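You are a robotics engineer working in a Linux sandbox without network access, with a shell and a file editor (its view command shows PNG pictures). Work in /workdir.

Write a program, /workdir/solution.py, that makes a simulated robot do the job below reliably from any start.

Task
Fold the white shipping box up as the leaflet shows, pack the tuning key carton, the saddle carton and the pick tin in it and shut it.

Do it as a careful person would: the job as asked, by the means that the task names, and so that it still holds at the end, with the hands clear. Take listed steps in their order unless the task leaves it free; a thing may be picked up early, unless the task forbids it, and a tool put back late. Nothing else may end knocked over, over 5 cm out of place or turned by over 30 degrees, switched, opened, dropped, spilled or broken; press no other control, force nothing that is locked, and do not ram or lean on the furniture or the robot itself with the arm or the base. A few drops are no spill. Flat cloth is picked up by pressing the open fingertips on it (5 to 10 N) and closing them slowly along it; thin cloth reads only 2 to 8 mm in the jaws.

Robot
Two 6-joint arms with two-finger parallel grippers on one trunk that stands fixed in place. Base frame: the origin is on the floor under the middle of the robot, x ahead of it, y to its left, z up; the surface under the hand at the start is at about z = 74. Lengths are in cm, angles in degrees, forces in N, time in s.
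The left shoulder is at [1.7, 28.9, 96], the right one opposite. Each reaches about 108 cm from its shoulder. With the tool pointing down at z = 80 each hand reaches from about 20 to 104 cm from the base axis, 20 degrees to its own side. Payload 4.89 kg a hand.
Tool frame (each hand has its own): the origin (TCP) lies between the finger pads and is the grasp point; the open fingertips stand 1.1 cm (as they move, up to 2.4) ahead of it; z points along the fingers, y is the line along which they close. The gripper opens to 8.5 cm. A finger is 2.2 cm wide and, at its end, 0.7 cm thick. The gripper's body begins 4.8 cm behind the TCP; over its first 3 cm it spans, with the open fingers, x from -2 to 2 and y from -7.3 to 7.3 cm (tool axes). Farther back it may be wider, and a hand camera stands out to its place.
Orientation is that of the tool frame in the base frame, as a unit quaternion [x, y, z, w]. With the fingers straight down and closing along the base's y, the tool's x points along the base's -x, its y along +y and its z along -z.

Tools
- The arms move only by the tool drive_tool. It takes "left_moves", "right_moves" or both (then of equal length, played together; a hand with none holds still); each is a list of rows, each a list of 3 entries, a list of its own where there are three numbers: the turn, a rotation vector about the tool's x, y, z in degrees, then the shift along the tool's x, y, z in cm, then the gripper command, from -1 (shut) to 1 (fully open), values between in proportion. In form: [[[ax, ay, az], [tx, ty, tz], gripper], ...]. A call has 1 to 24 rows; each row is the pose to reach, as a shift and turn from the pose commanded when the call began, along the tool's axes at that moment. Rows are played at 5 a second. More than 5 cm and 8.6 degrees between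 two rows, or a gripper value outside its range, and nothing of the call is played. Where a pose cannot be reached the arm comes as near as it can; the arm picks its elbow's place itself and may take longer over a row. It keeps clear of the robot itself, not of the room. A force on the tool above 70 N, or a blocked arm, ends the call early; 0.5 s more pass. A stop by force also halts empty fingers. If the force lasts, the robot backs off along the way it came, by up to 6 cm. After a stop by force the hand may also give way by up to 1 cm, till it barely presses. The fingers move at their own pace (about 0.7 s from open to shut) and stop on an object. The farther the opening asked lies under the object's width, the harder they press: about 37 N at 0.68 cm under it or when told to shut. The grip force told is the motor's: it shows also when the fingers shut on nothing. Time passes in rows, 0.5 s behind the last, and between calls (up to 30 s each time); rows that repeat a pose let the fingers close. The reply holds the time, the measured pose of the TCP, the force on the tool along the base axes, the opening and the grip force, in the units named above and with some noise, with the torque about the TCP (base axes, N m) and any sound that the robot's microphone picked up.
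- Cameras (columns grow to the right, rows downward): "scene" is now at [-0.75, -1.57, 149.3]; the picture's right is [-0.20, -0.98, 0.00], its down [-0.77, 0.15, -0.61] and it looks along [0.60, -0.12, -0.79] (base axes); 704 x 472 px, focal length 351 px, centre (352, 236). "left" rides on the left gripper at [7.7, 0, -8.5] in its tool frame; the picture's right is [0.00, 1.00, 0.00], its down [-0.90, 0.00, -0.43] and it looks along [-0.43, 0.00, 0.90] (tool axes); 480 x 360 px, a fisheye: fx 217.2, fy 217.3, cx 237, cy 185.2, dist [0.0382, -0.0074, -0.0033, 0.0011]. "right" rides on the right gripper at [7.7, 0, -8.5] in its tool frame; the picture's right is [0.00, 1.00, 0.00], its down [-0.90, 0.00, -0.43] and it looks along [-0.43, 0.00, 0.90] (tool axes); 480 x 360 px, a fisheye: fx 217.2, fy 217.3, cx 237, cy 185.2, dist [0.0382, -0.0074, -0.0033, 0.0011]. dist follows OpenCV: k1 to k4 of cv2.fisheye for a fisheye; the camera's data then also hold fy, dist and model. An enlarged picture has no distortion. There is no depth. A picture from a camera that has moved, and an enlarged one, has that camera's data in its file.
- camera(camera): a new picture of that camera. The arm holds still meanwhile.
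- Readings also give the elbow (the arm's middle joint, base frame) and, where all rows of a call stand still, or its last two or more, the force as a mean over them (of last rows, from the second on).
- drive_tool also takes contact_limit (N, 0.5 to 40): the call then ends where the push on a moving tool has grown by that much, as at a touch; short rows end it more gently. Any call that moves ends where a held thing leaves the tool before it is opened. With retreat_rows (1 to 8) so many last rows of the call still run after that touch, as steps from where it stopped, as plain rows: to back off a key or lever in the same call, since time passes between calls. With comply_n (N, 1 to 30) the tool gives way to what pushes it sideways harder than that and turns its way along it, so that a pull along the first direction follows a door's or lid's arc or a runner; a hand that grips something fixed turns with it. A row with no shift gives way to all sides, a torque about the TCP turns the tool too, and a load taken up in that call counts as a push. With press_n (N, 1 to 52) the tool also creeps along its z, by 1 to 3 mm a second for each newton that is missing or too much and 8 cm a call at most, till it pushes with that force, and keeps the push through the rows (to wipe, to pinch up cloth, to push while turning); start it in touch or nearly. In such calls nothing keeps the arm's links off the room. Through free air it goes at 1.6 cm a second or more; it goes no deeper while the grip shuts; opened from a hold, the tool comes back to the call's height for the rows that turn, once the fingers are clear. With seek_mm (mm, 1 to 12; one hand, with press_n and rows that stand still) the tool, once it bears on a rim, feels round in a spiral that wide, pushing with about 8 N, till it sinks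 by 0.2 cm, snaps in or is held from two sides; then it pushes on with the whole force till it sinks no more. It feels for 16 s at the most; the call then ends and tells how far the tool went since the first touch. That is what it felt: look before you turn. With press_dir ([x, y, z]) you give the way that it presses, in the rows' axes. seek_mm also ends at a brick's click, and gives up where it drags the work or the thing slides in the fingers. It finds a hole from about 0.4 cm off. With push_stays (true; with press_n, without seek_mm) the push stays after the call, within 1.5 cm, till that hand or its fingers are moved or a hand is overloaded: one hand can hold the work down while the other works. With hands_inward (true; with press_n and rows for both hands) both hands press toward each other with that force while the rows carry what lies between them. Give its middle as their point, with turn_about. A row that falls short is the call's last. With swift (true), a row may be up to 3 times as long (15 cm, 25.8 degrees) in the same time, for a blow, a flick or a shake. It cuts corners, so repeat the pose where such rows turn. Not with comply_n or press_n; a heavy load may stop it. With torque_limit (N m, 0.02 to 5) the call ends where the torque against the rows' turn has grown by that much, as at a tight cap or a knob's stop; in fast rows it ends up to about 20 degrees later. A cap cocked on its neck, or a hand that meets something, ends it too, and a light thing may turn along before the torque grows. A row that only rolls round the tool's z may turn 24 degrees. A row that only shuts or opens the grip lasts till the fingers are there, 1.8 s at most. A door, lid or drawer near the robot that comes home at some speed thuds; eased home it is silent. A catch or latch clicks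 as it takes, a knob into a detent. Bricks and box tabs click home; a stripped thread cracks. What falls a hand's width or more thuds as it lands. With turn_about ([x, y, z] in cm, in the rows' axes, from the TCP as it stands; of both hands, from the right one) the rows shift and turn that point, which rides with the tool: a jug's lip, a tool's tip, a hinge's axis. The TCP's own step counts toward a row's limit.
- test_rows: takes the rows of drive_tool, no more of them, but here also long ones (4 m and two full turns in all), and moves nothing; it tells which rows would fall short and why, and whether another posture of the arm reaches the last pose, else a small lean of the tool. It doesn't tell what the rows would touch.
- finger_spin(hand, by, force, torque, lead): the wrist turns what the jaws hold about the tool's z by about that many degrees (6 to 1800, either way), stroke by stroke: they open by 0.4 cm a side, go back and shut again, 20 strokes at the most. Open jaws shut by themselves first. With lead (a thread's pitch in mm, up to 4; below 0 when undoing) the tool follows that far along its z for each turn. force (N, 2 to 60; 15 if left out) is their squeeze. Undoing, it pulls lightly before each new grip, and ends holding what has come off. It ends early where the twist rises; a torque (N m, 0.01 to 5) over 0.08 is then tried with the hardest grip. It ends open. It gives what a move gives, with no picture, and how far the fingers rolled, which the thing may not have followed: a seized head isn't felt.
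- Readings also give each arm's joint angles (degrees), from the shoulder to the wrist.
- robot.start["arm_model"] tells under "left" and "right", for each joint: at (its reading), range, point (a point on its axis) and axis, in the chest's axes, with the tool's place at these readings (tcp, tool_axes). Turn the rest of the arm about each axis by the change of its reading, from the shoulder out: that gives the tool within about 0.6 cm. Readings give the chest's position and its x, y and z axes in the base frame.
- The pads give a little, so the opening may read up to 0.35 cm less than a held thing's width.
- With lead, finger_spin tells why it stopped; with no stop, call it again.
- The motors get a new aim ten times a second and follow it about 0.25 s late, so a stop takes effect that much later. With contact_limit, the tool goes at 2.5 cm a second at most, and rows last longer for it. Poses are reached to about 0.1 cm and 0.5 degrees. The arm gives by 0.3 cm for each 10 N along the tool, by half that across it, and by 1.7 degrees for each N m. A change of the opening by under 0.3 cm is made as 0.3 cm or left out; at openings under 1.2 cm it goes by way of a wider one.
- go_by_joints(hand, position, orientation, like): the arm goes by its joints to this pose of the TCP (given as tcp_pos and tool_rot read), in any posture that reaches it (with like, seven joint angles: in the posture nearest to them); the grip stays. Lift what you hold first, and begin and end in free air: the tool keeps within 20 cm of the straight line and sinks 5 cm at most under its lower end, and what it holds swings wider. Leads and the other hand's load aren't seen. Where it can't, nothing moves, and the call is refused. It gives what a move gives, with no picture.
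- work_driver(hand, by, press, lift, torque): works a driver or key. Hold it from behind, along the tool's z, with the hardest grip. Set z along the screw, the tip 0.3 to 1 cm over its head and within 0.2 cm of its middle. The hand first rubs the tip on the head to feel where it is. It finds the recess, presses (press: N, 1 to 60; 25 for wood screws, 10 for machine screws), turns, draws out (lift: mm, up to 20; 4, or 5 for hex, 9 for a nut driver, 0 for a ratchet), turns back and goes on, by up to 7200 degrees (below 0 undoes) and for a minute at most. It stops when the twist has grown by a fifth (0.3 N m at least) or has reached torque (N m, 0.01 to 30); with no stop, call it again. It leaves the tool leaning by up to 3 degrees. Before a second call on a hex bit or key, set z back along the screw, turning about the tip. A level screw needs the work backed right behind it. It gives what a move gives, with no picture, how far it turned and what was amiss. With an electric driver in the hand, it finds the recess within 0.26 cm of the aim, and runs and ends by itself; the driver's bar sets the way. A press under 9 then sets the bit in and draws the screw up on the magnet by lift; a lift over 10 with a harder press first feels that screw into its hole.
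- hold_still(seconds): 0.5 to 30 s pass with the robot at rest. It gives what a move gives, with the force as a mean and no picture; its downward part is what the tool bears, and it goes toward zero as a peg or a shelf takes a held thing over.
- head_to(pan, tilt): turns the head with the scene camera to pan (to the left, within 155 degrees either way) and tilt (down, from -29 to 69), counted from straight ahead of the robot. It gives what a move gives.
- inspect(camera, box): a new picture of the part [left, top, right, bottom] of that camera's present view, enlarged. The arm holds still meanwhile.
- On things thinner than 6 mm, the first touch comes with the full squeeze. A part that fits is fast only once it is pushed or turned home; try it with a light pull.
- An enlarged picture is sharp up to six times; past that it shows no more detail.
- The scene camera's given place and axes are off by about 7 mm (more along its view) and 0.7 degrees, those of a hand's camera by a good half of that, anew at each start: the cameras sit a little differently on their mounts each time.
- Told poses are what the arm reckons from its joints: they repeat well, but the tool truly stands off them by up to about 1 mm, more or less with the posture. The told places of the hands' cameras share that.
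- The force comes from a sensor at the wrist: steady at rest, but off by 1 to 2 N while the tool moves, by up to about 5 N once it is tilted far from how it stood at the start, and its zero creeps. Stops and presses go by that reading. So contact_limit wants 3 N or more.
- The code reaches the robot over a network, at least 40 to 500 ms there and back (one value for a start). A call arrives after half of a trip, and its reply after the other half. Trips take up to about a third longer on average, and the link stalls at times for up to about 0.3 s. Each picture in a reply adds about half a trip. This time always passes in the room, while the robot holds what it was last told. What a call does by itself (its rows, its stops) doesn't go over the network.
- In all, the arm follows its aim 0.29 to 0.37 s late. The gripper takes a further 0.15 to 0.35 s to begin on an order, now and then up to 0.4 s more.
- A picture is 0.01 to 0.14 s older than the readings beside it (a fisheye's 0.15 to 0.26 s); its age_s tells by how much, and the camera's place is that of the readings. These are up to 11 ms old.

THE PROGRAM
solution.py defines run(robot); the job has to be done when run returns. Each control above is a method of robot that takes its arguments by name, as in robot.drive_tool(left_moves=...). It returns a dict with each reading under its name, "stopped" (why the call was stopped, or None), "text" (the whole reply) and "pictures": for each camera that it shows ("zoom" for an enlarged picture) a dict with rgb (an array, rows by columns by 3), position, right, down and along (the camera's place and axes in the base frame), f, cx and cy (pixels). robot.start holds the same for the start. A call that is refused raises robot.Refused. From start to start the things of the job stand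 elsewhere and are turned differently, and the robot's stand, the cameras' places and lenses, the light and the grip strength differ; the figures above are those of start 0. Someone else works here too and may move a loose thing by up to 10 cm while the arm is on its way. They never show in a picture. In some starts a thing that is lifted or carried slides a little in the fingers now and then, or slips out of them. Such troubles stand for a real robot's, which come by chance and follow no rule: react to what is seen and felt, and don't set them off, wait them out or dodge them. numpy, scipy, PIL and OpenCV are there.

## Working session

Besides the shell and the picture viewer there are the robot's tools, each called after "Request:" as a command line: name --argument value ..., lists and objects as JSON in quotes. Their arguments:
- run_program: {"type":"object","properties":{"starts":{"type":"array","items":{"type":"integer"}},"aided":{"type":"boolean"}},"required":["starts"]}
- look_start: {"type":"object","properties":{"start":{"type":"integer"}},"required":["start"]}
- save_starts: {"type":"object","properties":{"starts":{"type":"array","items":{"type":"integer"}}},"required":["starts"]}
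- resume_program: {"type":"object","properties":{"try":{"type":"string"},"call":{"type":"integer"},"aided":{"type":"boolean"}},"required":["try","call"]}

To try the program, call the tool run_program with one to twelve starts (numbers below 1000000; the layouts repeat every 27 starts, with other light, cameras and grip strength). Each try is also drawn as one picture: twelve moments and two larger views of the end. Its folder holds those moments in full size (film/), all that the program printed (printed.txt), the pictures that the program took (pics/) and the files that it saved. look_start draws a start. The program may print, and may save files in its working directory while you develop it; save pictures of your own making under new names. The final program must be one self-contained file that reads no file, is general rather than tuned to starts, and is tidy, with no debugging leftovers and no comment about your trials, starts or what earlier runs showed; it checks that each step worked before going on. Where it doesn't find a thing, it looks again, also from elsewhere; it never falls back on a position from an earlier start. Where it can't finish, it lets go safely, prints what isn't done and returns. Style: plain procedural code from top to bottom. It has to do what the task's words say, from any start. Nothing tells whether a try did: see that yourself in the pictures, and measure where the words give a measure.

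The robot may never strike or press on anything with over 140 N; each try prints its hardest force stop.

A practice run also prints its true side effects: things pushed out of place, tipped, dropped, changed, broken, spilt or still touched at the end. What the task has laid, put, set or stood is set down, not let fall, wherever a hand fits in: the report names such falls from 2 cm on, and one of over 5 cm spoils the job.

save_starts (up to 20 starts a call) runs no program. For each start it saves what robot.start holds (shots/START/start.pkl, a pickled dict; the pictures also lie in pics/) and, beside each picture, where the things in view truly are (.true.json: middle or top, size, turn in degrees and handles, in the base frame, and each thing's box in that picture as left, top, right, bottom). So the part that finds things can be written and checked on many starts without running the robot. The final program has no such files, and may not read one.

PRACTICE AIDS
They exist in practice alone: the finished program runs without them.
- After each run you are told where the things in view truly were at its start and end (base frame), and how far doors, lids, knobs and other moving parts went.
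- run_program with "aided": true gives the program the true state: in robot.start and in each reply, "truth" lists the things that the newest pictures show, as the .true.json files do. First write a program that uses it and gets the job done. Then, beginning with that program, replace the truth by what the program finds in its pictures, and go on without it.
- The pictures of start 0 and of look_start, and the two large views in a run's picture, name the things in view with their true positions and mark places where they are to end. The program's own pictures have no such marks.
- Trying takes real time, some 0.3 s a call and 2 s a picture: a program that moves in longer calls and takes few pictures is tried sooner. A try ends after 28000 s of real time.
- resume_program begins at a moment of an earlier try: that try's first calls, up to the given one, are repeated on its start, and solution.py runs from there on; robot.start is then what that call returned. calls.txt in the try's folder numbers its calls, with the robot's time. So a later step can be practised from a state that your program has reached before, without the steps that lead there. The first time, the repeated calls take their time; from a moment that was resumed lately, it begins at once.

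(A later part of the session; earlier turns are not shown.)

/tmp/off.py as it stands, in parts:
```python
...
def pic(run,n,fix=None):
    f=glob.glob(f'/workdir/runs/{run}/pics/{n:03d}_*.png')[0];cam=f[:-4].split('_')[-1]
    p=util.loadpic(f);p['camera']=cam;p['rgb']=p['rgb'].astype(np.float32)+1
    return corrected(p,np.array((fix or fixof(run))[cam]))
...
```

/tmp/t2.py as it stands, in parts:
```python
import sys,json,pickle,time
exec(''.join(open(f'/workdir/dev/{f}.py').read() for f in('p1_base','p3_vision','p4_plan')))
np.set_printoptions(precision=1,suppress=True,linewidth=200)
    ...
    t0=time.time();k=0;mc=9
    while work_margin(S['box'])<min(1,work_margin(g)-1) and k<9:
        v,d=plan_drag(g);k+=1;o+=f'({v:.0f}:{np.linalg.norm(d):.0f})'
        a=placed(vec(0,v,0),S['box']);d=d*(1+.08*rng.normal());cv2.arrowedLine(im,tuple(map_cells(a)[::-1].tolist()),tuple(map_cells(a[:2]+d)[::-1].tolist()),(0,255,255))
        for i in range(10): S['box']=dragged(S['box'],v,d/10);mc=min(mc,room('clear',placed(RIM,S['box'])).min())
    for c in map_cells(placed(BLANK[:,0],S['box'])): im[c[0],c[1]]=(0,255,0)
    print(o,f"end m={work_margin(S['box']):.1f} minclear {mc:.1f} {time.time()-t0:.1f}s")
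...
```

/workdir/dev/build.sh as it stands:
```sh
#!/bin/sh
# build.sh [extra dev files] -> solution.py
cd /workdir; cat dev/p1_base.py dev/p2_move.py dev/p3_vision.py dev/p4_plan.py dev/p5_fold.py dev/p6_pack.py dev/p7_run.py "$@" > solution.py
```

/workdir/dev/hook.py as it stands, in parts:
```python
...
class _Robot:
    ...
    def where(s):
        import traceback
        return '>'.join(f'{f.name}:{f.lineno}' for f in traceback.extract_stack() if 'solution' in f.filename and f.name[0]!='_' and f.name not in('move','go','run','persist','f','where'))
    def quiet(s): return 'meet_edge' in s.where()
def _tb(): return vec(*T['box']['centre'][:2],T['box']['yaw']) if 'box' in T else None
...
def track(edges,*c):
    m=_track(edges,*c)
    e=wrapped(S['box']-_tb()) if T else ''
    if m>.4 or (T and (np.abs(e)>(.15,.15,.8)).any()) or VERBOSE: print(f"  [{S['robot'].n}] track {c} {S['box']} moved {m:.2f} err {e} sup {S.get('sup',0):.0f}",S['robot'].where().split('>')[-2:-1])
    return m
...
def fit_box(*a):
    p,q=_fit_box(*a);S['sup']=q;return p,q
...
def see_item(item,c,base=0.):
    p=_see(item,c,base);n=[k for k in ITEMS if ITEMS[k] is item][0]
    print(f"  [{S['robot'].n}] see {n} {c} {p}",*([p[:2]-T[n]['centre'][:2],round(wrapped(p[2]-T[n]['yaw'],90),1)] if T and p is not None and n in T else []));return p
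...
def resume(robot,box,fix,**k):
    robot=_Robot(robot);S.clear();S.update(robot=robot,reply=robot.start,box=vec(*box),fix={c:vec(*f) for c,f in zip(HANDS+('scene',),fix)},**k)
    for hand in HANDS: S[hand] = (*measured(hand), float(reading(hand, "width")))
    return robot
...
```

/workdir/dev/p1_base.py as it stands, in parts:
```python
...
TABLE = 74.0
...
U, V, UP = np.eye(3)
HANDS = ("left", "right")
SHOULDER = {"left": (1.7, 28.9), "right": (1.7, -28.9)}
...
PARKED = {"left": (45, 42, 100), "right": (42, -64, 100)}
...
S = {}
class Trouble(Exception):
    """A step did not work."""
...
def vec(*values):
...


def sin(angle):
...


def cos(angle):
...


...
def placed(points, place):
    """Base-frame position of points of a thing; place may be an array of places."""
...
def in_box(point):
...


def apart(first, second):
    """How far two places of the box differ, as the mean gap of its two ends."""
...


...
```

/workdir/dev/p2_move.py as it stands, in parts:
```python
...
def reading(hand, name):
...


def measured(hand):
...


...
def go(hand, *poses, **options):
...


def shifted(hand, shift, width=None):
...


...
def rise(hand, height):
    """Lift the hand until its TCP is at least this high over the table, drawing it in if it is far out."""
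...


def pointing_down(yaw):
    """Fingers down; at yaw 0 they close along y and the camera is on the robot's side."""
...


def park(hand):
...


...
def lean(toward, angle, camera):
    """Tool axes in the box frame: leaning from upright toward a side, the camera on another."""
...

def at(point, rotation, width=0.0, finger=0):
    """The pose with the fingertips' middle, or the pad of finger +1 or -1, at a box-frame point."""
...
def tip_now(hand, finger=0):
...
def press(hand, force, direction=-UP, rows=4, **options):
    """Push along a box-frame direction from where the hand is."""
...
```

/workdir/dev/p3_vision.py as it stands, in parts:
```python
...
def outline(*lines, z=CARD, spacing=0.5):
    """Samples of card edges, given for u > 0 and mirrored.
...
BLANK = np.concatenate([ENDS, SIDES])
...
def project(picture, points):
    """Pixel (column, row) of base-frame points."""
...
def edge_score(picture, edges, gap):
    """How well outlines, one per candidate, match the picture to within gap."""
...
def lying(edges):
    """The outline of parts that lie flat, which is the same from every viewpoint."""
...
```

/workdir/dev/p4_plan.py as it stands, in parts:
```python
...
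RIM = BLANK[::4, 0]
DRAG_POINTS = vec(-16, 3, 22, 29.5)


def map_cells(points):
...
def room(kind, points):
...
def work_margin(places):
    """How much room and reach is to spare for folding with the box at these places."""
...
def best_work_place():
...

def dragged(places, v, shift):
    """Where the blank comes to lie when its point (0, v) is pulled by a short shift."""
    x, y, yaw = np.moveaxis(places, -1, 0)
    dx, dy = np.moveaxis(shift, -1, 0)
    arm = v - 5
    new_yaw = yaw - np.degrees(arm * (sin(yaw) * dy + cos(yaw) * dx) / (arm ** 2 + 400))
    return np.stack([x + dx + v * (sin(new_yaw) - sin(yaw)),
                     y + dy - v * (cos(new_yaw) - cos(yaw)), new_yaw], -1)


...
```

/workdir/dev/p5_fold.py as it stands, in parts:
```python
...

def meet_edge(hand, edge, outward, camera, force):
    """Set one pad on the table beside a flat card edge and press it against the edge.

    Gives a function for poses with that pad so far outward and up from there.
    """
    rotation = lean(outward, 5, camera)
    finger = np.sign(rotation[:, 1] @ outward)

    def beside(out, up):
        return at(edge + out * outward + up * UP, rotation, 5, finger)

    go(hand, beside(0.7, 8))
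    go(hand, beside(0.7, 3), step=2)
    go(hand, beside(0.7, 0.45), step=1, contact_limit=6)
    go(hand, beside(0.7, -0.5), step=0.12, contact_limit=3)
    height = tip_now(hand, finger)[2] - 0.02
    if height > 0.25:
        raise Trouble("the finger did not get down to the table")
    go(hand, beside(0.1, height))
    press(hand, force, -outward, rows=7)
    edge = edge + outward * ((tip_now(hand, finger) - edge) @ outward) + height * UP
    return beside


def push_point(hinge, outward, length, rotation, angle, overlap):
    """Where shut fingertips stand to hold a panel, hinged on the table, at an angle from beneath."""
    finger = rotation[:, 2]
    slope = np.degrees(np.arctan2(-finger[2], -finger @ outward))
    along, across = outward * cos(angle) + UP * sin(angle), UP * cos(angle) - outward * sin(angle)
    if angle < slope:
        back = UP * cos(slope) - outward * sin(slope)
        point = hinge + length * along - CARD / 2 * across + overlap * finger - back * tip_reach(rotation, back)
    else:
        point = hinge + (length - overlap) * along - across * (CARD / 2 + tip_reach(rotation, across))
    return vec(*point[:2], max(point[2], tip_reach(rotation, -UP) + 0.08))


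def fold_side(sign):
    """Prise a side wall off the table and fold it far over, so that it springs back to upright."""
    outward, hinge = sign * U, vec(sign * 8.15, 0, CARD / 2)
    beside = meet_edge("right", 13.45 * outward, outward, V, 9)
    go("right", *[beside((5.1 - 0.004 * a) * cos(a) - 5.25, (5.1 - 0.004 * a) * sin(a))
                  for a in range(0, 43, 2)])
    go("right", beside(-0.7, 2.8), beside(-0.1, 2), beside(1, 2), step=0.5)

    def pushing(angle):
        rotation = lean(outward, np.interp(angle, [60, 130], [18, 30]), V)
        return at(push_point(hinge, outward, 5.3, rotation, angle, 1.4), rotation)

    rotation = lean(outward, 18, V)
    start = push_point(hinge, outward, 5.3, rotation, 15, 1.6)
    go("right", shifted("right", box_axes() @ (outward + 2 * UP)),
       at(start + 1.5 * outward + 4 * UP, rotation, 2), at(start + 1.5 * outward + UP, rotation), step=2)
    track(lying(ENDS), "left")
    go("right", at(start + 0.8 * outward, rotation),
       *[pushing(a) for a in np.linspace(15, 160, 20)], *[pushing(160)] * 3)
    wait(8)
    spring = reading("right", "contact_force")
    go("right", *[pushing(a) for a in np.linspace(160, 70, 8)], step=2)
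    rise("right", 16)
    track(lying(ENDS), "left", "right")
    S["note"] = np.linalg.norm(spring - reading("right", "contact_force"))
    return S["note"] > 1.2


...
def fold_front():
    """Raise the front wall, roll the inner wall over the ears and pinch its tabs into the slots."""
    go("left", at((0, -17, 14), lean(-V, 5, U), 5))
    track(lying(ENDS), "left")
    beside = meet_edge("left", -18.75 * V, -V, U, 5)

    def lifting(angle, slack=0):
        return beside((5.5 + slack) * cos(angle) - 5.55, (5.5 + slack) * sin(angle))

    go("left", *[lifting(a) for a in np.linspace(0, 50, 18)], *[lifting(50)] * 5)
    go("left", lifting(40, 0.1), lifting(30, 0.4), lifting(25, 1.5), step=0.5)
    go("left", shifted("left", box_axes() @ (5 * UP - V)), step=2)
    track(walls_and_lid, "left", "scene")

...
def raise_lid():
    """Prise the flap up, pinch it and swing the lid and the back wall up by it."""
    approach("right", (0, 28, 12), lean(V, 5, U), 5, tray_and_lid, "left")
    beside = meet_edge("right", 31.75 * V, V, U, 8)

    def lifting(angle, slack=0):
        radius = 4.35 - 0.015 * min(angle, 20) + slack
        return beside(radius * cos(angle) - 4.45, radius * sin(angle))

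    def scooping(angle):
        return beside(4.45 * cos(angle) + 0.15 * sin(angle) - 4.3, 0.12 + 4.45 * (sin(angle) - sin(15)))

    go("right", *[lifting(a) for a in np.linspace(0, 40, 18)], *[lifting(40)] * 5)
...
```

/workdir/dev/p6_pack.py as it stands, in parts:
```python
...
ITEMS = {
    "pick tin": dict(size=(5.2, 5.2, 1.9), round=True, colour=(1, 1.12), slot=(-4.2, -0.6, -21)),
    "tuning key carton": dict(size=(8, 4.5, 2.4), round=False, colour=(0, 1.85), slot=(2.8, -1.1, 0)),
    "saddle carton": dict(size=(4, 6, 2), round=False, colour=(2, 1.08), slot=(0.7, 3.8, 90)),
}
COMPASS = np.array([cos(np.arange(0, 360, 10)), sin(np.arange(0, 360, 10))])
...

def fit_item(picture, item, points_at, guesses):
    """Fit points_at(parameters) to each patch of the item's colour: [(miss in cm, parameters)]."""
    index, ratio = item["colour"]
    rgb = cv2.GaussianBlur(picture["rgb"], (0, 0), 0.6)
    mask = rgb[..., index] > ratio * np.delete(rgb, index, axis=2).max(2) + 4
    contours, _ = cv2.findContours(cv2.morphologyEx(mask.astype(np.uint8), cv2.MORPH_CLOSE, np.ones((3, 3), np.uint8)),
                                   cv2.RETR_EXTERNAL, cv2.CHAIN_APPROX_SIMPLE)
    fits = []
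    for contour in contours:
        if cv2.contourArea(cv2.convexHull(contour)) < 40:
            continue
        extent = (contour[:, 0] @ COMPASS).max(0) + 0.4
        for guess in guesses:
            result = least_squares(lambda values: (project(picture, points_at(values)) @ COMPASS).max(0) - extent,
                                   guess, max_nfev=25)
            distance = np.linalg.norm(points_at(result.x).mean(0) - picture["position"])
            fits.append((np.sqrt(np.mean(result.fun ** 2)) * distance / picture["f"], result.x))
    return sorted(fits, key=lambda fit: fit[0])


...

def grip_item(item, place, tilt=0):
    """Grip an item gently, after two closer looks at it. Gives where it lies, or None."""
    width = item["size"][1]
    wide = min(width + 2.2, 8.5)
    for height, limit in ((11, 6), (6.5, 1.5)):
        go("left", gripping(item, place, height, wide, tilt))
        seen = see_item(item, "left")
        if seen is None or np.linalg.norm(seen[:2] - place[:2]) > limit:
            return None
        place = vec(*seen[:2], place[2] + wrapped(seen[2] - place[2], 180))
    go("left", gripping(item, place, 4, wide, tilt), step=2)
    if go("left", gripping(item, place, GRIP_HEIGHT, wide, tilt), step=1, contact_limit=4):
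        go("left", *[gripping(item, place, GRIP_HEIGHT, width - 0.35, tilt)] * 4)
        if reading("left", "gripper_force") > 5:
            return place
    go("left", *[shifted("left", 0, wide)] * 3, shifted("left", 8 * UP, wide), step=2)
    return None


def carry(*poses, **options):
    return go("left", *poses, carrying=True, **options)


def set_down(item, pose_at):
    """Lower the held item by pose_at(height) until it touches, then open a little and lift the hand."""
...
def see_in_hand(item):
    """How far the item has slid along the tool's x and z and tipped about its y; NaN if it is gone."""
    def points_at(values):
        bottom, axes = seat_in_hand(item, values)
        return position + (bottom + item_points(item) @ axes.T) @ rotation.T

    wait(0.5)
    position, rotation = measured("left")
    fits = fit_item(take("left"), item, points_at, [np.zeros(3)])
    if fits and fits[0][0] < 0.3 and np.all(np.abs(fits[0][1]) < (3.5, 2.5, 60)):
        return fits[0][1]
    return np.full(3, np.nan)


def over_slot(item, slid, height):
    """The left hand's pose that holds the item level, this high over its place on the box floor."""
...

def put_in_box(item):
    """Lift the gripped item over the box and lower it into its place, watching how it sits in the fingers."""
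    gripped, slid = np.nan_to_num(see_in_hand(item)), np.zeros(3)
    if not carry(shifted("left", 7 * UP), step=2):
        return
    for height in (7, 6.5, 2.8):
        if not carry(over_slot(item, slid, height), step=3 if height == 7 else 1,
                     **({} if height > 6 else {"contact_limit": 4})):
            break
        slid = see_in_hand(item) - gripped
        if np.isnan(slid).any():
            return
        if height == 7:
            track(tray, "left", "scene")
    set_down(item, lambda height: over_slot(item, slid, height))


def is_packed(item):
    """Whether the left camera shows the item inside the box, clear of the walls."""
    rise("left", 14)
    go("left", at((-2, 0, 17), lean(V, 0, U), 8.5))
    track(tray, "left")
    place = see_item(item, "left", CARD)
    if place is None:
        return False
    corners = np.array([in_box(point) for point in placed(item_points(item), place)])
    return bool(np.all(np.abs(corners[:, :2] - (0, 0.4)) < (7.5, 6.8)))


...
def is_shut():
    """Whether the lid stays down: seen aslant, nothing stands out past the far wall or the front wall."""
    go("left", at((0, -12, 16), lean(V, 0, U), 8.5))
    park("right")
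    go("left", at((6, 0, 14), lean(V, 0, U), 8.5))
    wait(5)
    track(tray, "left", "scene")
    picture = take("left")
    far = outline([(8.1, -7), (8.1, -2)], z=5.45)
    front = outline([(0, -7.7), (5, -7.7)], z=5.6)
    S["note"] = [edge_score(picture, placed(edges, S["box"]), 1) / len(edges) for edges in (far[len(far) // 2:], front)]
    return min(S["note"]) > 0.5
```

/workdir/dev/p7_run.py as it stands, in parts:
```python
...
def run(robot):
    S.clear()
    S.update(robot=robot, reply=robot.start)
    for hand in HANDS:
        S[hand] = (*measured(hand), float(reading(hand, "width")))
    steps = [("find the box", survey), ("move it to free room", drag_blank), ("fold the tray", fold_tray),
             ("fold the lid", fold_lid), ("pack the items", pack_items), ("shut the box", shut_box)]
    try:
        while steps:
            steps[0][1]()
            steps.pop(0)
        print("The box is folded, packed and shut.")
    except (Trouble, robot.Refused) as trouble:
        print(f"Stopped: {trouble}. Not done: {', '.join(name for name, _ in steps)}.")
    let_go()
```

Request:
resume_program --try "041_start6" --call 40

```text
start 6: the program ran to its end; ended at 64 s after 3 calls; force stops 0; side effects: po box lid is still touched; picture: runs/042_start6/film.png
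truly, at the start (base frame, cm): white shipping box middle [59.1, -12.6, 74.1], turned 106.0 degrees; tuning key carton middle [62.5, 9.3, 75.2], turned 98.0 degrees; white shipping box inside top [58.9, -12.7, 74.3], turned 106.0 degrees; saddle carton middle [70.4, 9.3, 75.0], turned 173.0 degrees; pick tin middle [82.8, 3.4, 74.9], turned 80.0 degrees; black power plug middle [69.4, -50.8, 74.6], turned -90.0 degrees; folded yellow t-shirt middle [70.2, 30.5, 77.1], turned -89.0 degrees; white shipping box left side middle [62.1, -23.0, 74.1], turned to -0.0 degrees (shut 90.0, open 0.0); black power plug middle [69.4, -54.4, 74.6], turned -90.0 degrees; white shipping box left back ear middle [52.3, -25.9, 74.1], turned to 0.0 degrees (shut 90.0, open 0.0); white shipping box left front ear middle [72.0, -20.1, 74.1], turned to -0.0 degrees (shut 90.0, open 0.0); folded yellow t-shirt middle [70.5, 30.9, 75.0], turned -91.0 degrees; black power plug middle [69.4, -57.6, 74.6], turned -90.0 degrees; black power lead middle [79.9, -52.6, 74.3]; black power plug middle [69.4, -61.2, 74.6], turned -90.0 degrees; white shipping box left lid wing middle [42.2, -27.7, 74.1], turned to 0.0 degrees (shut 90.0, open 0.0)
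truly, at the end (base frame, cm): white shipping box middle [60.8, -13.5, 74.2], turned 110.0 degrees; tuning key carton middle [62.5, 9.3, 75.2], turned 98.0 degrees; white shipping box inside top [60.6, -13.6, 74.3], turned 110.0 degrees; saddle carton middle [70.4, 9.3, 75.0], turned 173.0 degrees; pick tin middle [82.8, 3.4, 74.9], turned 80.0 degrees; white shipping box left lid wing middle [44.8, -29.6, 74.2], turned to 0.1 degrees (shut 90.0, open 0.0); white shipping box lid middle [41.9, -20.3, 74.1], turned to 0.0 degrees (shut 90.0, open 0.0); white shipping box left back ear middle [54.8, -27.2, 74.2], turned to 0.0 degrees (shut 90.0, open 0.0); white shipping box back wall middle [51.1, -17.0, 74.2], turned to -0.0 degrees (shut 90.0, open 0.0); white shipping box lid flap middle [33.1, -23.5, 74.2], turned to 0.1 degrees (shut 90.0, open 0.0); white shipping box right lid wing middle [38.3, -11.3, 74.2], turned to 0.1 degrees (shut 90.0, open 0.0); white shipping box right back ear middle [47.5, -6.8, 74.2], turned to 0.0 degrees (shut 90.0, open 0.0); white shipping box left side middle [64.4, -23.7, 74.2], turned to 0.0 degrees (shut 90.0, open 0.0); white shipping box right side middle [57.1, -3.3, 74.2], turned to 0.0 degrees (shut 90.0, open 0.0); white shipping box left front ear middle [74.1, -20.2, 74.2], turned to 0.0 degrees (shut 90.0, open 0.0); white shipping box front wall middle [70.5, -10.0, 74.2], turned to 0.0 degrees (shut 90.0, open 0.0)
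truly, parts that move: white shipping box left side turns from 90 (shut) to 0 (open) degrees: -0 at the start, -0 to -0 on the way, 0 at the end; white shipping box left back ear turns from 90 (shut) to 0 (open) degrees: 0 at the start, 0 to 0 on the way, 0 at the end; white shipping box left front ear turns from 90 (shut) to 0 (open) degrees: -0 at the start, -0 to -0 on the way, 0 at the end; white shipping box left lid wing turns from 90 (shut) to 0 (open) degrees: 0 at the start, 0 to 0.1 on the way, 0.1 at the end; white shipping box right side turns from 90 (shut) to 0 (open) degrees: -0 at the start, -0 to -0 on the way, 0 at the end; white shipping box right back ear turns from 90 (shut) to 0 (open) degrees: 0 at the start, 0 to 0 on the way, 0 at the end; white shipping box right front ear turns from 90 (shut) to 0 (open) degrees: -0 at the start, -0 to -0 on the way, -0 at the end; white shipping box back wall turns from 90 (shut) to 0 (open) degrees: -0 at the start, -0 to -0 on the way, -0 at the end
time_s: 60.9
left_tcp_pos: [44.94, 41.97, 99.95]
left_tool_rot: [0.0, 1.0, -0.001, -0.001]
left_contact_force: [-0.4, 0.7, 0.3]
left_mean force: [-0.5, 0.49, 0.27]
left_wrist_torque: [-0.09, -0.06, -0.02]
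left_width: 8.53
left_gripper_force: 0.1
left_joint angles: [-20.1, -14.1, 0.0, 123.6, 109.3, 89.9, -20.2]
left_elbow: [-3.51, 37.8, 137.2]
right_tcp_pos: [37.79, -18.96, 76.66]
right_tool_rot: [0.002, 1.0, -0.002, 0.001]
right_contact_force: [-0.9, -0.3, 8.5]
right_mean force: [0.07, -0.16, 4.45]
right_wrist_torque: [-0.05, 0.13, 0.0]
right_width: 0.0
right_gripper_force: 29.3
right_joint angles: [16.1, 15.7, 0.0, 141.1, 156.9, 90.2, 16.2]
right_elbow: [16.9, -38.11, 136.89]
right joints allow a turn about the tool's z of: [160.0, -190.0]
chest position: [0.01, 0.0, 96.02]
chest axes: [[1.0, 0.0, 0.0001], [0.0, 1.0, 0.0], [-0.0001, 0.0, 1.0]]
head pan, tilt: [-10.1, 49.9]
1 [ 38.92 -19.98  76.66] [-0.3  0.7  6. ] [-0.02  0.07 -0.04] [ 13.9  16.    0.  140.7 156.7  89.8  11.5] 61.8
2 [ 41.   -22.1   76.68] [-1.6  1.3  7.9] [-0.08  0.15 -0.02] [ 10.1  16.6   0.  139.5 155.8  89.9   6.2] 62.9
3 [ 44.21 -25.31  76.66] [-1.5  1.3  6.5] [-0.1   0.11  0.02] [  5.   17.9   0.  137.3 155.1  90.2  -1. ] 64.2
```

```bash
cd /workdir && cat > dev/e.py <<'EOF'
def run(robot):
    resume(robot,(58.93,-12.67,106.31),np.zeros((3,6)))
    h='right';S[h]=(*S[h][:2],0.);shift=vec(20.33,-20.33);end=S['box']
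    for _ in range(10): end = dragged(end, 22, shift / 10)
    print(end)
    try:
        go(h, (S[h][0] + np.r_[shift / 0.85, 0], pointing_down(end[2] - S["box"][2]), 0), step=1.5, press_n=6)
    except Trouble as e: pass
    print('\n'.join(l for l in S['reply']['text'].split('\n') if not l.startswith(('left','chest','head'))))
EOF
dev/build.sh dev/hook.py dev/e.py
```

```text
(no output)
```

Request:
resume_program --try "041_start6" --call 40

```text
start 6: the program ran to its end; ended at 65 s after 1 calls; force stops 1, the hardest at 81 N; side effects: none; picture: runs/043_start6/film.png
truly, at the start (base frame, cm): white shipping box middle [59.1, -12.6, 74.1], turned 106.0 degrees; tuning key carton middle [62.5, 9.3, 75.2], turned 98.0 degrees; white shipping box inside top [58.9, -12.7, 74.3], turned 106.0 degrees; saddle carton middle [70.4, 9.3, 75.0], turned 173.0 degrees; pick tin middle [82.8, 3.4, 74.9], turned 80.0 degrees; black power plug middle [69.4, -50.8, 74.6], turned -90.0 degrees; folded yellow t-shirt middle [70.2, 30.5, 77.1], turned -89.0 degrees; white shipping box left side middle [62.1, -23.0, 74.1], turned to -0.0 degrees (shut 90.0, open 0.0); black power plug middle [69.4, -54.4, 74.6], turned -90.0 degrees; white shipping box left back ear middle [52.3, -25.9, 74.1], turned to 0.0 degrees (shut 90.0, open 0.0); white shipping box left front ear middle [72.0, -20.1, 74.1], turned to -0.0 degrees (shut 90.0, open 0.0); folded yellow t-shirt middle [70.5, 30.9, 75.0], turned -91.0 degrees; black power plug middle [69.4, -57.6, 74.6], turned -90.0 degrees; black power lead middle [79.9, -52.6, 74.3]; black power plug middle [69.4, -61.2, 74.6], turned -90.0 degrees; white shipping box left lid wing middle [42.2,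 -27.7, 74.1], turned to 0.0 degrees (shut 90.0, open 0.0)
truly, at the end (base frame, cm): white shipping box middle [60.1, -13.4, 74.2], turned 111.0 degrees; tuning key carton middle [62.5, 9.3, 75.2], turned 98.0 degrees; white shipping box inside top [60.0, -13.4, 74.3], turned 111.0 degrees; saddle carton middle [70.4, 9.3, 75.0], turned 173.0 degrees; pick tin middle [82.8, 3.4, 74.9], turned 80.0 degrees; white shipping box left back ear middle [54.5, -27.2, 74.2], turned to 0.0 degrees (shut 90.0, open 0.0); white shipping box left lid wing middle [44.6, -29.9, 74.2], turned to -0.0 degrees (shut 90.0, open 0.0); white shipping box left side middle [64.1, -23.4, 74.2], turned to 0.0 degrees (shut 90.0, open 0.0); white shipping box back wall middle [50.5, -17.1, 74.2], turned to -0.0 degrees (shut 90.0, open 0.0); white shipping box lid middle [41.4, -20.7, 74.2], turned to 0.0 degrees (shut 90.0, open 0.0); black power plug middle [69.4, -50.8, 74.6], turned -90.0 degrees; white shipping box lid flap middle [32.7, -24.1, 74.2], turned to 0.0 degrees (shut 90.0, open 0.0); white shipping box left front ear middle [73.6, -19.7, 74.2], turned to 0.0 degrees (shut 90.0, open 0.0); black power plug middle [69.4, -54.4, 74.6], turned -90.0 degrees; black power plug middle [69.4, -57.6, 74.6], turned -90.0 degrees; white shipping box right lid wing middle [37.5, -11.8, 74.2], turned to 0.0 degrees (shut 90.0, open 0.0)
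truly, parts that move: white shipping box left side turns from 90 (shut) to 0 (open) degrees: -0 at the start, -0 to -0 on the way, 0 at the end; white shipping box left back ear turns from 90 (shut) to 0 (open) degrees: 0 at the start, 0 to 0 on the way, 0 at the end; white shipping box left front ear turns from 90 (shut) to 0 (open) degrees: -0 at the start, -0 to -0 on the way, 0 at the end; white shipping box left lid wing turns from 90 (shut) to 0 (open) degrees: 0 at the start, 0 to 0 on the way, -0 at the end; white shipping box lid turns from 90 (shut) to 0 (open) degrees: 0 at the start, 0 to 0 on the way, 0 at the end; white shipping box lid flap turns from 90 (shut) to 0 (open) degrees: 0 at the start, 0 to 0 on the way, 0 at the end; white shipping box right lid wing turns from 90 (shut) to 0 (open) degrees: 0 at the start, 0 to 0 on the way, 0 at the end; white shipping box back wall turns from 90 (shut) to 0 (open) degrees: -0 at the start, -0 to -0 on the way, -0 at the end
[ 70.65 -21.08 145.37]
    [1] stopped in row 17 (right hand): the force on the tool passed its limit at 81 N (the readin 
time_s: 64.9
right_tcp_pos: [53.81, -34.78, 76.38]
right_tool_rot: [-0.226, 0.974, 0.004, -0.002]
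right_contact_force: [0.0, 0.0, -0.1]
right_wrist_torque: [-0.07, -0.01, -0.01]
right_width: 0.0
right_gripper_force: 27.7
right_joint angles: [-7.7, 24.1, 0.0, 126.5, 150.2, 89.6, -33.8]
right_elbow: [23.31, -43.6, 134.79]
right joints allow a turn about the tool's z of: [200.0, -140.0]
stops so far: 1, the hardest at 81 N
stopped in row 17 (right hand): the force on the tool passed its limit at 81 N (the readings are from after the stop); the commanded pose is now the measured one
```

```bash
cd /workdir && cp dev/p4_plan.py dev/old_p4_drag.py && python3 - <<'EOF'
def sub(f,a,b,n=1):
    s=open(f).read();assert s.count(a)>=1,(f,a);open(f,'w').write(s.replace(a,b,n))
s=open('dev/p4_plan.py').read()
s=s.replace('''DRAG_POINTS = vec(-16, 3, 22, 29.5)
''','''
# Spots on the blank's edge that a finger can push: u, v and the heading of the push.
PUSHES = vec(*[(side * u, v, 90 + side * (heading - 90)) for side in (1, -1) for u, v, heading in (
    (0, -18.7, 90), (4.5, -19, 90), (7.75, -16.8, 180), (10.4, -13.33, 90), (13.28, -9.3, 180),
    (13.45, -3, 180), (13.45, 2, 180), (13.45, 5.8, 180), (13.28, 9.3, 180), (12.2, 21.7, 180),
    (10, 25.73, 249), (6.6, 29.7, 194), (4, 31.72, 270), (0, 31.72, 270))])
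BALANCE_V, GYRATION = 5.8, 15.5
''')
a=s.index('def dragged')
s=s[:a]+'''def pushed(places, push):
    """Where the blank comes to lie when a spot on its edge is pushed on by 1 cm, and where that spot is then."""
    u, v, heading = np.moveaxis(push, -1, 0)
    spin = (u * sin(heading) - (v - BALANCE_V) * cos(heading)) / GYRATION ** 2
    step = 1 / np.hypot(cos(heading) - spin * (v - BALANCE_V), sin(heading) + spin * u)
    x, y, yaw = np.moveaxis(places, -1, 0)
    turn = np.degrees(step * spin)
    origin = x + 1j * y + step * (np.exp(1j * np.radians(heading)) + spin * BALANCE_V) \\
        * np.exp(1j * np.radians(yaw + turn / 2))
    spot = origin + (u + 1j * v) * np.exp(1j * np.radians(yaw + turn))
    return np.stack([origin.real, origin.imag, yaw + turn], -1), np.stack([spot.real, spot.imag], -1)


def plan_push(goal):
    """The first of the pushes that best bring the blank to goal: its spot and its length."""
    starts, costs, firsts = S["box"][None], np.zeros(1), None
    best_total, best = np.inf, None
    for _ in range(6):
        places, cost, ends = starts[:, None], costs[:, None] + 1.0, []
        for length in range(1, 25):
            places, finger = pushed(places, PUSHES)
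            span = np.min([np.linalg.norm(finger - SHOULDER[hand], axis=-1) for hand in HANDS], axis=0)
            unsafe = (span < 34) | (span > 86) | (room("on table", finger) < 3) | (room("clear", finger) < 4)
            crowding = np.maximum(2.5 - room("clear", placed(RIM, places)).min(-1), 0)
            overhang = np.maximum(10 - room("on table", placed(BALANCE_V * V, places)), 0)
            cost = cost + 0.02 + 0.4 * crowding ** 2 + overhang + 100 * unsafe
            first = np.column_stack([PUSHES, [length] * len(PUSHES)]) if firsts is None else firsts[:, None]
            ends.append(np.dstack([places, cost, np.broadcast_to(first, (*cost.shape, 4))]))
        ends = np.reshape(ends, (-1, 8))
        total = ends[:, 3] + 1.5 * apart(ends[:, :3], goal)
        ends, lowest = ends[np.argsort(total)[:5000]], total.min()
        if lowest < best_total:
            best_total, best = lowest, ends[0, 4:]
        _, distinct = np.unique(np.round(ends[:, :3] / (3, 3, 8)), axis=0, return_index=True)
        ends = ends[np.sort(distinct)[:80]]
        starts, costs, firsts = ends[:, :3], ends[:, 3], ends[:, 4:]
    return best[:3], int(best[3])


def pad_by_edge(hand, edge, outward, camera):
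    """Set one pad on the table beside a flat card edge.

    Gives a function for poses with that pad so far outward from the edge and
    up from the table, or None if the pad came down on something else.
    """
    rotation = lean(outward, 5, camera)
    finger, table = np.sign(rotation[:, 1] @ outward), 0

    def beside(out, up):
        return at(edge + out * outward + (table + up) * UP, rotation, 5, finger)

    go(hand, beside(0.7, 8))
    go(hand, beside(0.7, 3), step=2)
    if go(hand, beside(0.7, 0.45), step=1, contact_limit=6):
        go(hand, beside(0.7, -0.5), step=0.12, contact_limit=3)
    height = tip_now(hand, finger)[2] - 0.02
    if height > 0.25:
        go(hand, beside(0.7, 8), step=2)
        return None
    table = height
    return beside


def push_blank(push, length):
    """Push a spot on the blank's edge with the pad of the hand that reaches it best."""
    places, spots = [S["box"]], []
    for _ in range(length):
        place, spot = pushed(places[-1], push)
        places.append(place)
        spots.append(spot)
    hand, other = sorted(HANDS, key=lambda name: np.abs(np.linalg.norm(np.subtract(spots, SHOULDER[name]), axis=1)
                                                        - 55).max())
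    if np.linalg.norm(S[other][0] - PARKED[other]) > 2:
        park(other)
    edge, outward = vec(*push[:2], 0), -vec(cos(push[2]), sin(push[2]), 0)
    camera = np.cross(outward, UP) * (1 if sin(push[2] + places[length // 2][2]) > 0 else -1)
    go(hand, at(edge - 3 * outward + 16 * UP, lean(outward, 0, camera), 5))
    if track(lying(BLANK), hand, "scene") > 1.5:
        return
    beside = pad_by_edge(hand, edge, outward, camera)
    if beside:
        poses = [beside(0.7, 0.08)]
        for _ in range(length):
            S["box"] = pushed(S["box"], push)[0]
            poses.append(beside(-0.1, 0.08))
        go(hand, *poses, step=0.6)
        go(hand, beside(0.7, 0.3), beside(0.7, 3), step=1)
    rise(hand, 18)
    track(lying(BLANK), hand, "scene")


def move_blank():
    """Push the blank over the table until both hands have room and reach to fold it."""
    for _ in range(16):
        goal = best_work_place()
        if work_margin(S["box"]) > min(1, work_margin(goal) - 0.8):
            break
        push_blank(*plan_push(goal))
    if work_margin(S["box"]) < -1.5:
        raise Trouble("there is no room to fold the box")


'''
open('dev/p4_plan.py','w').write(s)
sub('dev/p7_run.py','drag_blank','move_blank')
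s=open('dev/p5_fold.py').read()
a=s.index('def meet_edge');b=s.index('def push_point')
s=s[:a]+'''def meet_edge(hand, edge, outward, camera, force):
    """Press one pad against a flat card edge. Gives a function for poses from where it met the edge, or None."""
    beside = pad_by_edge(hand, edge, outward, camera)
    if beside is None:
        return None
    go(hand, beside(0.1, 0))
    press(hand, force, -outward, rows=7)
    met = (in_box(measured(hand)[0]) - in_box(beside(0, 0)[0])) @ outward
    return lambda out, up: beside(met + out, up)


'''+s[b:]
for old in ('''13.45 * outward, outward, V, 9)
''','''-18.75 * V, -V, U, 5)
''','''31.75 * V, V, U, 8)
'''):
    assert old in s; s=s.replace(old,old+'''    if beside is None:
        return False
''')
open('dev/p5_fold.py','w').write(s)
h=open('dev/hook.py').read()
a=h.index('_plan=');b=h.index('_see=')
h=h[:a]+'''_push=push_blank
def push_blank(p,n):
    a=S['box'].copy();e=a
    for _ in range(n): e=pushed(e,p)[0]
    _push(p,n);print(f"  [{S['robot'].n}] push {p} {n}: {a} -> {S['box']} model {e} m={work_margin(S['box']):.1f}")
'''+h[b:]
h=h.replace("if ITEMS[k] is item]","if ITEMS[k]['colour']==item['colour']]").replace("'meet_edge' in s.where()","'pad_by_edge' in s.where() or 'set_down' in s.where()").replace("if m>.4 or","if (m>.4 and 'push_blank' not in S['robot'].where()) or")
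open('dev/hook.py','w').write(h)
t=open('/tmp/t2.py').read().replace("'p1_base','p3_vision'","'p1_base','p2_move','p3_vision'").replace("k<9","k<14").replace("work_margin(g)-1)","work_margin(g)-.8)")
a=t.index("        v,d=plan_drag");b=t.index("    for c in map_cells")
t=t[:a]+'''        g=best_work_place();v,d=plan_push(g);k+=1;o+=f'({v[0]:.0f},{v[1]:.0f}:{d})'
        GYRATION=15.5*(1+.07*rng.normal());BALANCE_V=5.8+.7*rng.normal()
        for i in range(d): S['box'],sp=pushed(S['box'],v);mc=min(mc,room('clear',placed(RIM,S['box'])).min());c=map_cells(sp);im[c[0],c[1]]=(0,255,255)
        BALANCE_V,GYRATION=5.8,15.5
'''+t[b:]
open('/tmp/t2.py','w').write(t)
EOF
python3 /tmp/t2.py | sed 's/  */ /g'
```

```text
0 [ 58.2 -21.6 138.2] -> [ 52. -21. 162.] m=0.6 (-8,-17:10)(4,-19:3) end m=0.0 minclear 1.5 1.3s
1 [ 59.9 -10.5 172.8] -> [ 57. -16. 156.] m=2.0 (-7,30:7)(-4,-19:7) end m=2.0 minclear 2.1 1.3s
2 [ 66.6 -17.9 49.4] -> [ 60. -12. 156.] m=3.0 (12,22:18)(7,30:21)(-13,-9:23) end m=4.8 minclear 2.5 1.7s
3 [ 71.9 -12.4 167.1] -> [ 59. -21. 158.] m=3.0 (-4,-19:4)(-12,22:14)(4,-19:13)(-13,-9:4) end m=3.0 minclear 2.5 2.2s
4 [ 52.3 -14. 209.9] -> [ 54. -18. 156.] m=1.1 (-7,30:8)(-12,22:19)(13,-3:8) end m=0.5 minclear 1.0 1.9s
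5 [ 59.8 -7.4 117.3] -> [ 49. -5. 174.] m=2.6 (10,-13:9)(-13,-9:21)(10,-13:3)(13,6:6) end m=2.4 minclear 2.5 2.5s
6 [ 58. -12.2 106. ] -> [ 58. -21. 156.] m=3.0 (13,9:20)(-8,-17:19) end m=1.9 minclear 3.4 1.1s
7 [ 59.9 -22.5 186.3] -> [ 55. -26. 160.] m=1.0 (-13,9:2)(-4,-19:2)(-12,22:11)(-10,-13:3) end m=1.0 minclear 1.4 2.5s
8 [ 67.4 -28.1 178.5] -> [ 60. -26. 180.] m=0.1 (0,32:2)(-13,6:7)(10,-13:1)(-8,-17:1) end m=0.0 minclear 1.4 2.7s
9 [ 67.8 -19.9 138.6] -> [ 56. -25. 176.] m=2.9 (10,-13:14)(-8,-17:11) end m=1.9 minclear 3.0 1.1s
10 [ 48.5 -9.9 130.3] -> [ 51. -14. 156.] m=3.0 (13,9:11)(-8,-17:9) end m=2.6 minclear 3.8 1.1s
11 [ 53.3 -26.6 172.5] -> [ 55. -27. 162.] m=1.0 (13,-9:4)(-12,22:2) end m=0.5 minclear 2.5 1.2s
12 [ 63.6 -21.1 122. ] -> [ 56. -24. 156.] m=2.9 (10,-13:23)(0,32:7) end m=2.6 minclear 4.3 1.1s
13 [ 56. -11.7 149.4] -> [ 56. -12. 156.] m=3.0 (7,30:4) end m=2.8 minclear 4.3 0.5s
14 [ 66.1 -7.2 170.1] -> [ 60. -14. 166.] m=3.0 (-4,-19:10)(-13,2:5) end m=2.5 minclear 1.6 1.1s
15 [ 69.3 -10.8 165.5] -> [ 60. -15. 172.] m=3.0 (-13,2:9)(-4,-19:6) end m=2.2 minclear 3.0 1.2s
16 [ 55.1 -9.8 111.9] -> [ 58. -18. 156.] m=3.0 (13,9:16)(10,-13:14)(-4,32:3) end m=1.2 minclear 2.9 1.8s
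17 [ 53.3 -9.7 192.2] -> [ 53. -18. 156.] m=3.0 (-10,-13:8)(-7,30:9)(-4,-19:6) end m=2.5 minclear 2.5 1.8s
18 [ 59. -19.4 154.2] -> [ 53. -22. 158.] m=1.1 (-13,6:2)(-4,-19:6)(-8,-17:5) end m=1.1 minclear 1.4 1.9s
19 [ 62.4 -7.8 180. ] -> [ 57. -12. 156.] m=3.0 (-12,22:13)(0,-19:5) end m=2.5 minclear 1.8 1.2s
20 [ 65.4 -13.2 83. ] -> [ 57. -20. 156.] m=3.0 (12,22:24)(10,-13:9)(-13,-9:11) end m=2.8 minclear 2.5 1.7s
21 [ 71.1 -1.4 167.8] -> [ 59. -3. 176.] m=3.0 (10,-13:5)(-13,6:11) end m=3.0 minclear 2.7 1.1s
22 [ 57.2 -13.6 126.2] -> [ 50. -12. 158.] m=2.5 (10,-13:15)(-4,32:8)(-13,-3:3) end m=2.0 minclear 2.5 1.9s
23 [ 63.5 -17.6 122.6] -> [ 56. -25. 158.] m=2.8 (12,22:5)(10,-13:18) end m=1.6 minclear 3.5 1.1s
24 [ 59.3 -2.8 201.8] -> [ 59. -7. 168.] m=3.2 (-13,9:16)(13,-3:5)(-4,-19:5) end m=3.0 minclear 2.7 1.7s
25 [ 61.8 -6.7 153.1] -> [ 52. -13. 156.] m=3.0 (-4,-19:12)(-13,-9:9) end m=2.9 minclear 2.5 1.2s
26 [ 60.4 -14.9 77.3] -> [ 57. -22. 156.] m=3.0 (13,2:5)(12,22:20)(-8,-17:16)(13,9:8)(-8,-17:10) end m=2.5 minclear 2.0 3.3s
```

```bash
cd /workdir && python3 - <<'EOF'
def sub(f,a,b,n=1):
    s=open(f).read();assert s.count(a)>=1,(f,a);open(f,'w').write(s.replace(a,b,n))
sub('dev/p4_plan.py','''    rise(hand, 18)
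    track(lying(BLANK), hand, "scene")''','''    rise(hand, 12)
    go(hand, (vec(*placed(BALANCE_V * V, S["box"])[:2], TABLE + 24), pointing_down(0), 8.5))
    track(lying(BLANK), hand, "scene")''')
f='dev/p6_pack.py'
sub(f,'''def fit_item(picture, item, points_at, guesses):
    """Fit points_at(parameters) to each patch of the item's colour: [(miss in cm, parameters)]."""''','''def fit_item(picture, item, points_at, guesses, pull=0):
    """Fit points_at(parameters) to each patch of the item's colour: [(miss in cm, parameters)].

    pull draws the parameters toward zero.
    """''')
sub(f,'''            result = least_squares(lambda values: (project(picture, points_at(values)) @ COMPASS).max(0) - extent,
                                   guess, max_nfev=25)
''','''            result = least_squares(lambda values: np.r_[(project(picture, points_at(values)) @ COMPASS).max(0) - extent,
                                                        pull * values], guess, max_nfev=25)
''')
sub(f,'''        if reading("left", "gripper_force") > 5:
            return place''','''        if item_held():
            return place''')
sub(f,'''def grip_item(''','''def item_held():
    """Whether something keeps the left jaws from closing to the opening asked."""
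    return reading("left", "width") > S["left"][2] + 0.15


def grip_item(''')
sub(f,'''    return go("left", *poses, carrying=True, **options)''','''    return go("left", *poses, carrying=True, **options) and item_held()''')
sub(f,'''tipped about its y; NaN if it is gone."""''','''tipped about its y, or None."""''')
sub(f,'''[np.zeros(3)])
    if fits''','''[np.zeros(3)], pull=vec(0, 0, 1))
    if fits''')
sub(f,"return np.full(3, np.nan)","return None")
s=open(f).read();a=s.index('def put_in_box');b=s.index('def is_packed')
s=s[:a]+'''def put_in_box(item):
    """Lift the gripped item over the box and lower it into its place, watching how it sits in the fingers."""
    def slid_by(last):
        now = see_in_hand(item)
        return last if now is None else now - (0 if gripped is None else gripped)

    gripped = see_in_hand(item)
    if not carry(shifted("left", 7 * UP), step=2):
        return
    slid = slid_by(np.zeros(3))
    if not carry(over_slot(item, slid, 6.5), step=3):
        return
    track(tray, "left", "scene")
    slid = slid_by(slid)
    if carry(over_slot(item, slid, 6.5)) and carry(over_slot(item, slid, 2.8), step=1, contact_limit=4):
        slid = slid_by(slid)
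    if item_held():
        set_down(item, lambda height: over_slot(item, slid, height))


'''+s[b:]
s=s.replace('''    S["note"] = [edge_score(picture, placed(edges, S["box"]), 1) / len(edges) for edges in (far[len(far) // 2:], front)]''','''    S["note"] = [edge_score(picture, placed(edges, S["box"]), gap) / len(edges)
                 for edges, gap in ((far[len(far) // 2:], 1), (front[:len(front) // 2], 0.4))]''')
open(f,'w').write(s)
EOF
cat > /tmp/t7.py <<'EOF'
exec(open('/tmp/off.py').read())
r='041_start24'
for n in (498,530,562):
    p=pic(r,n);q=pic(r,n+1);S['box']=vec(54,-17-(n-498)/16,177)
    S['box'],sup=fit_box(tray,[p,q],S['box'])
    far = outline([(8.1, -7), (8.1, -2)], z=5.45);front = outline([(0, -7.7), (5, -7.7)], z=5.6)
    print(S['box'],sup,[edge_score(p, placed(e, S["box"]), gap) / len(e) for e, gap in ((far[len(far) // 2:], 1), (front[:len(front) // 2], 0.4),(front[len(front) // 2:], 0.4))])
EOF
python3 /tmp/t7.py
dev/build.sh dev/hook.py
```

```text
[ 54.06 -16.54 177.45] 49.19305849426671 [np.float32(0.9461563), np.float32(0.9815726), np.float32(0.7924101)]
[ 53.58 -18.87 176.92] 49.01262280363798 [np.float32(0.86509645), np.float32(1.0), np.float32(1.0)]
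[ 53.63 -21.11 176.97] 48.29484738692526 [np.float32(0.8476572), np.float32(1.0), np.float32(1.0)]
```

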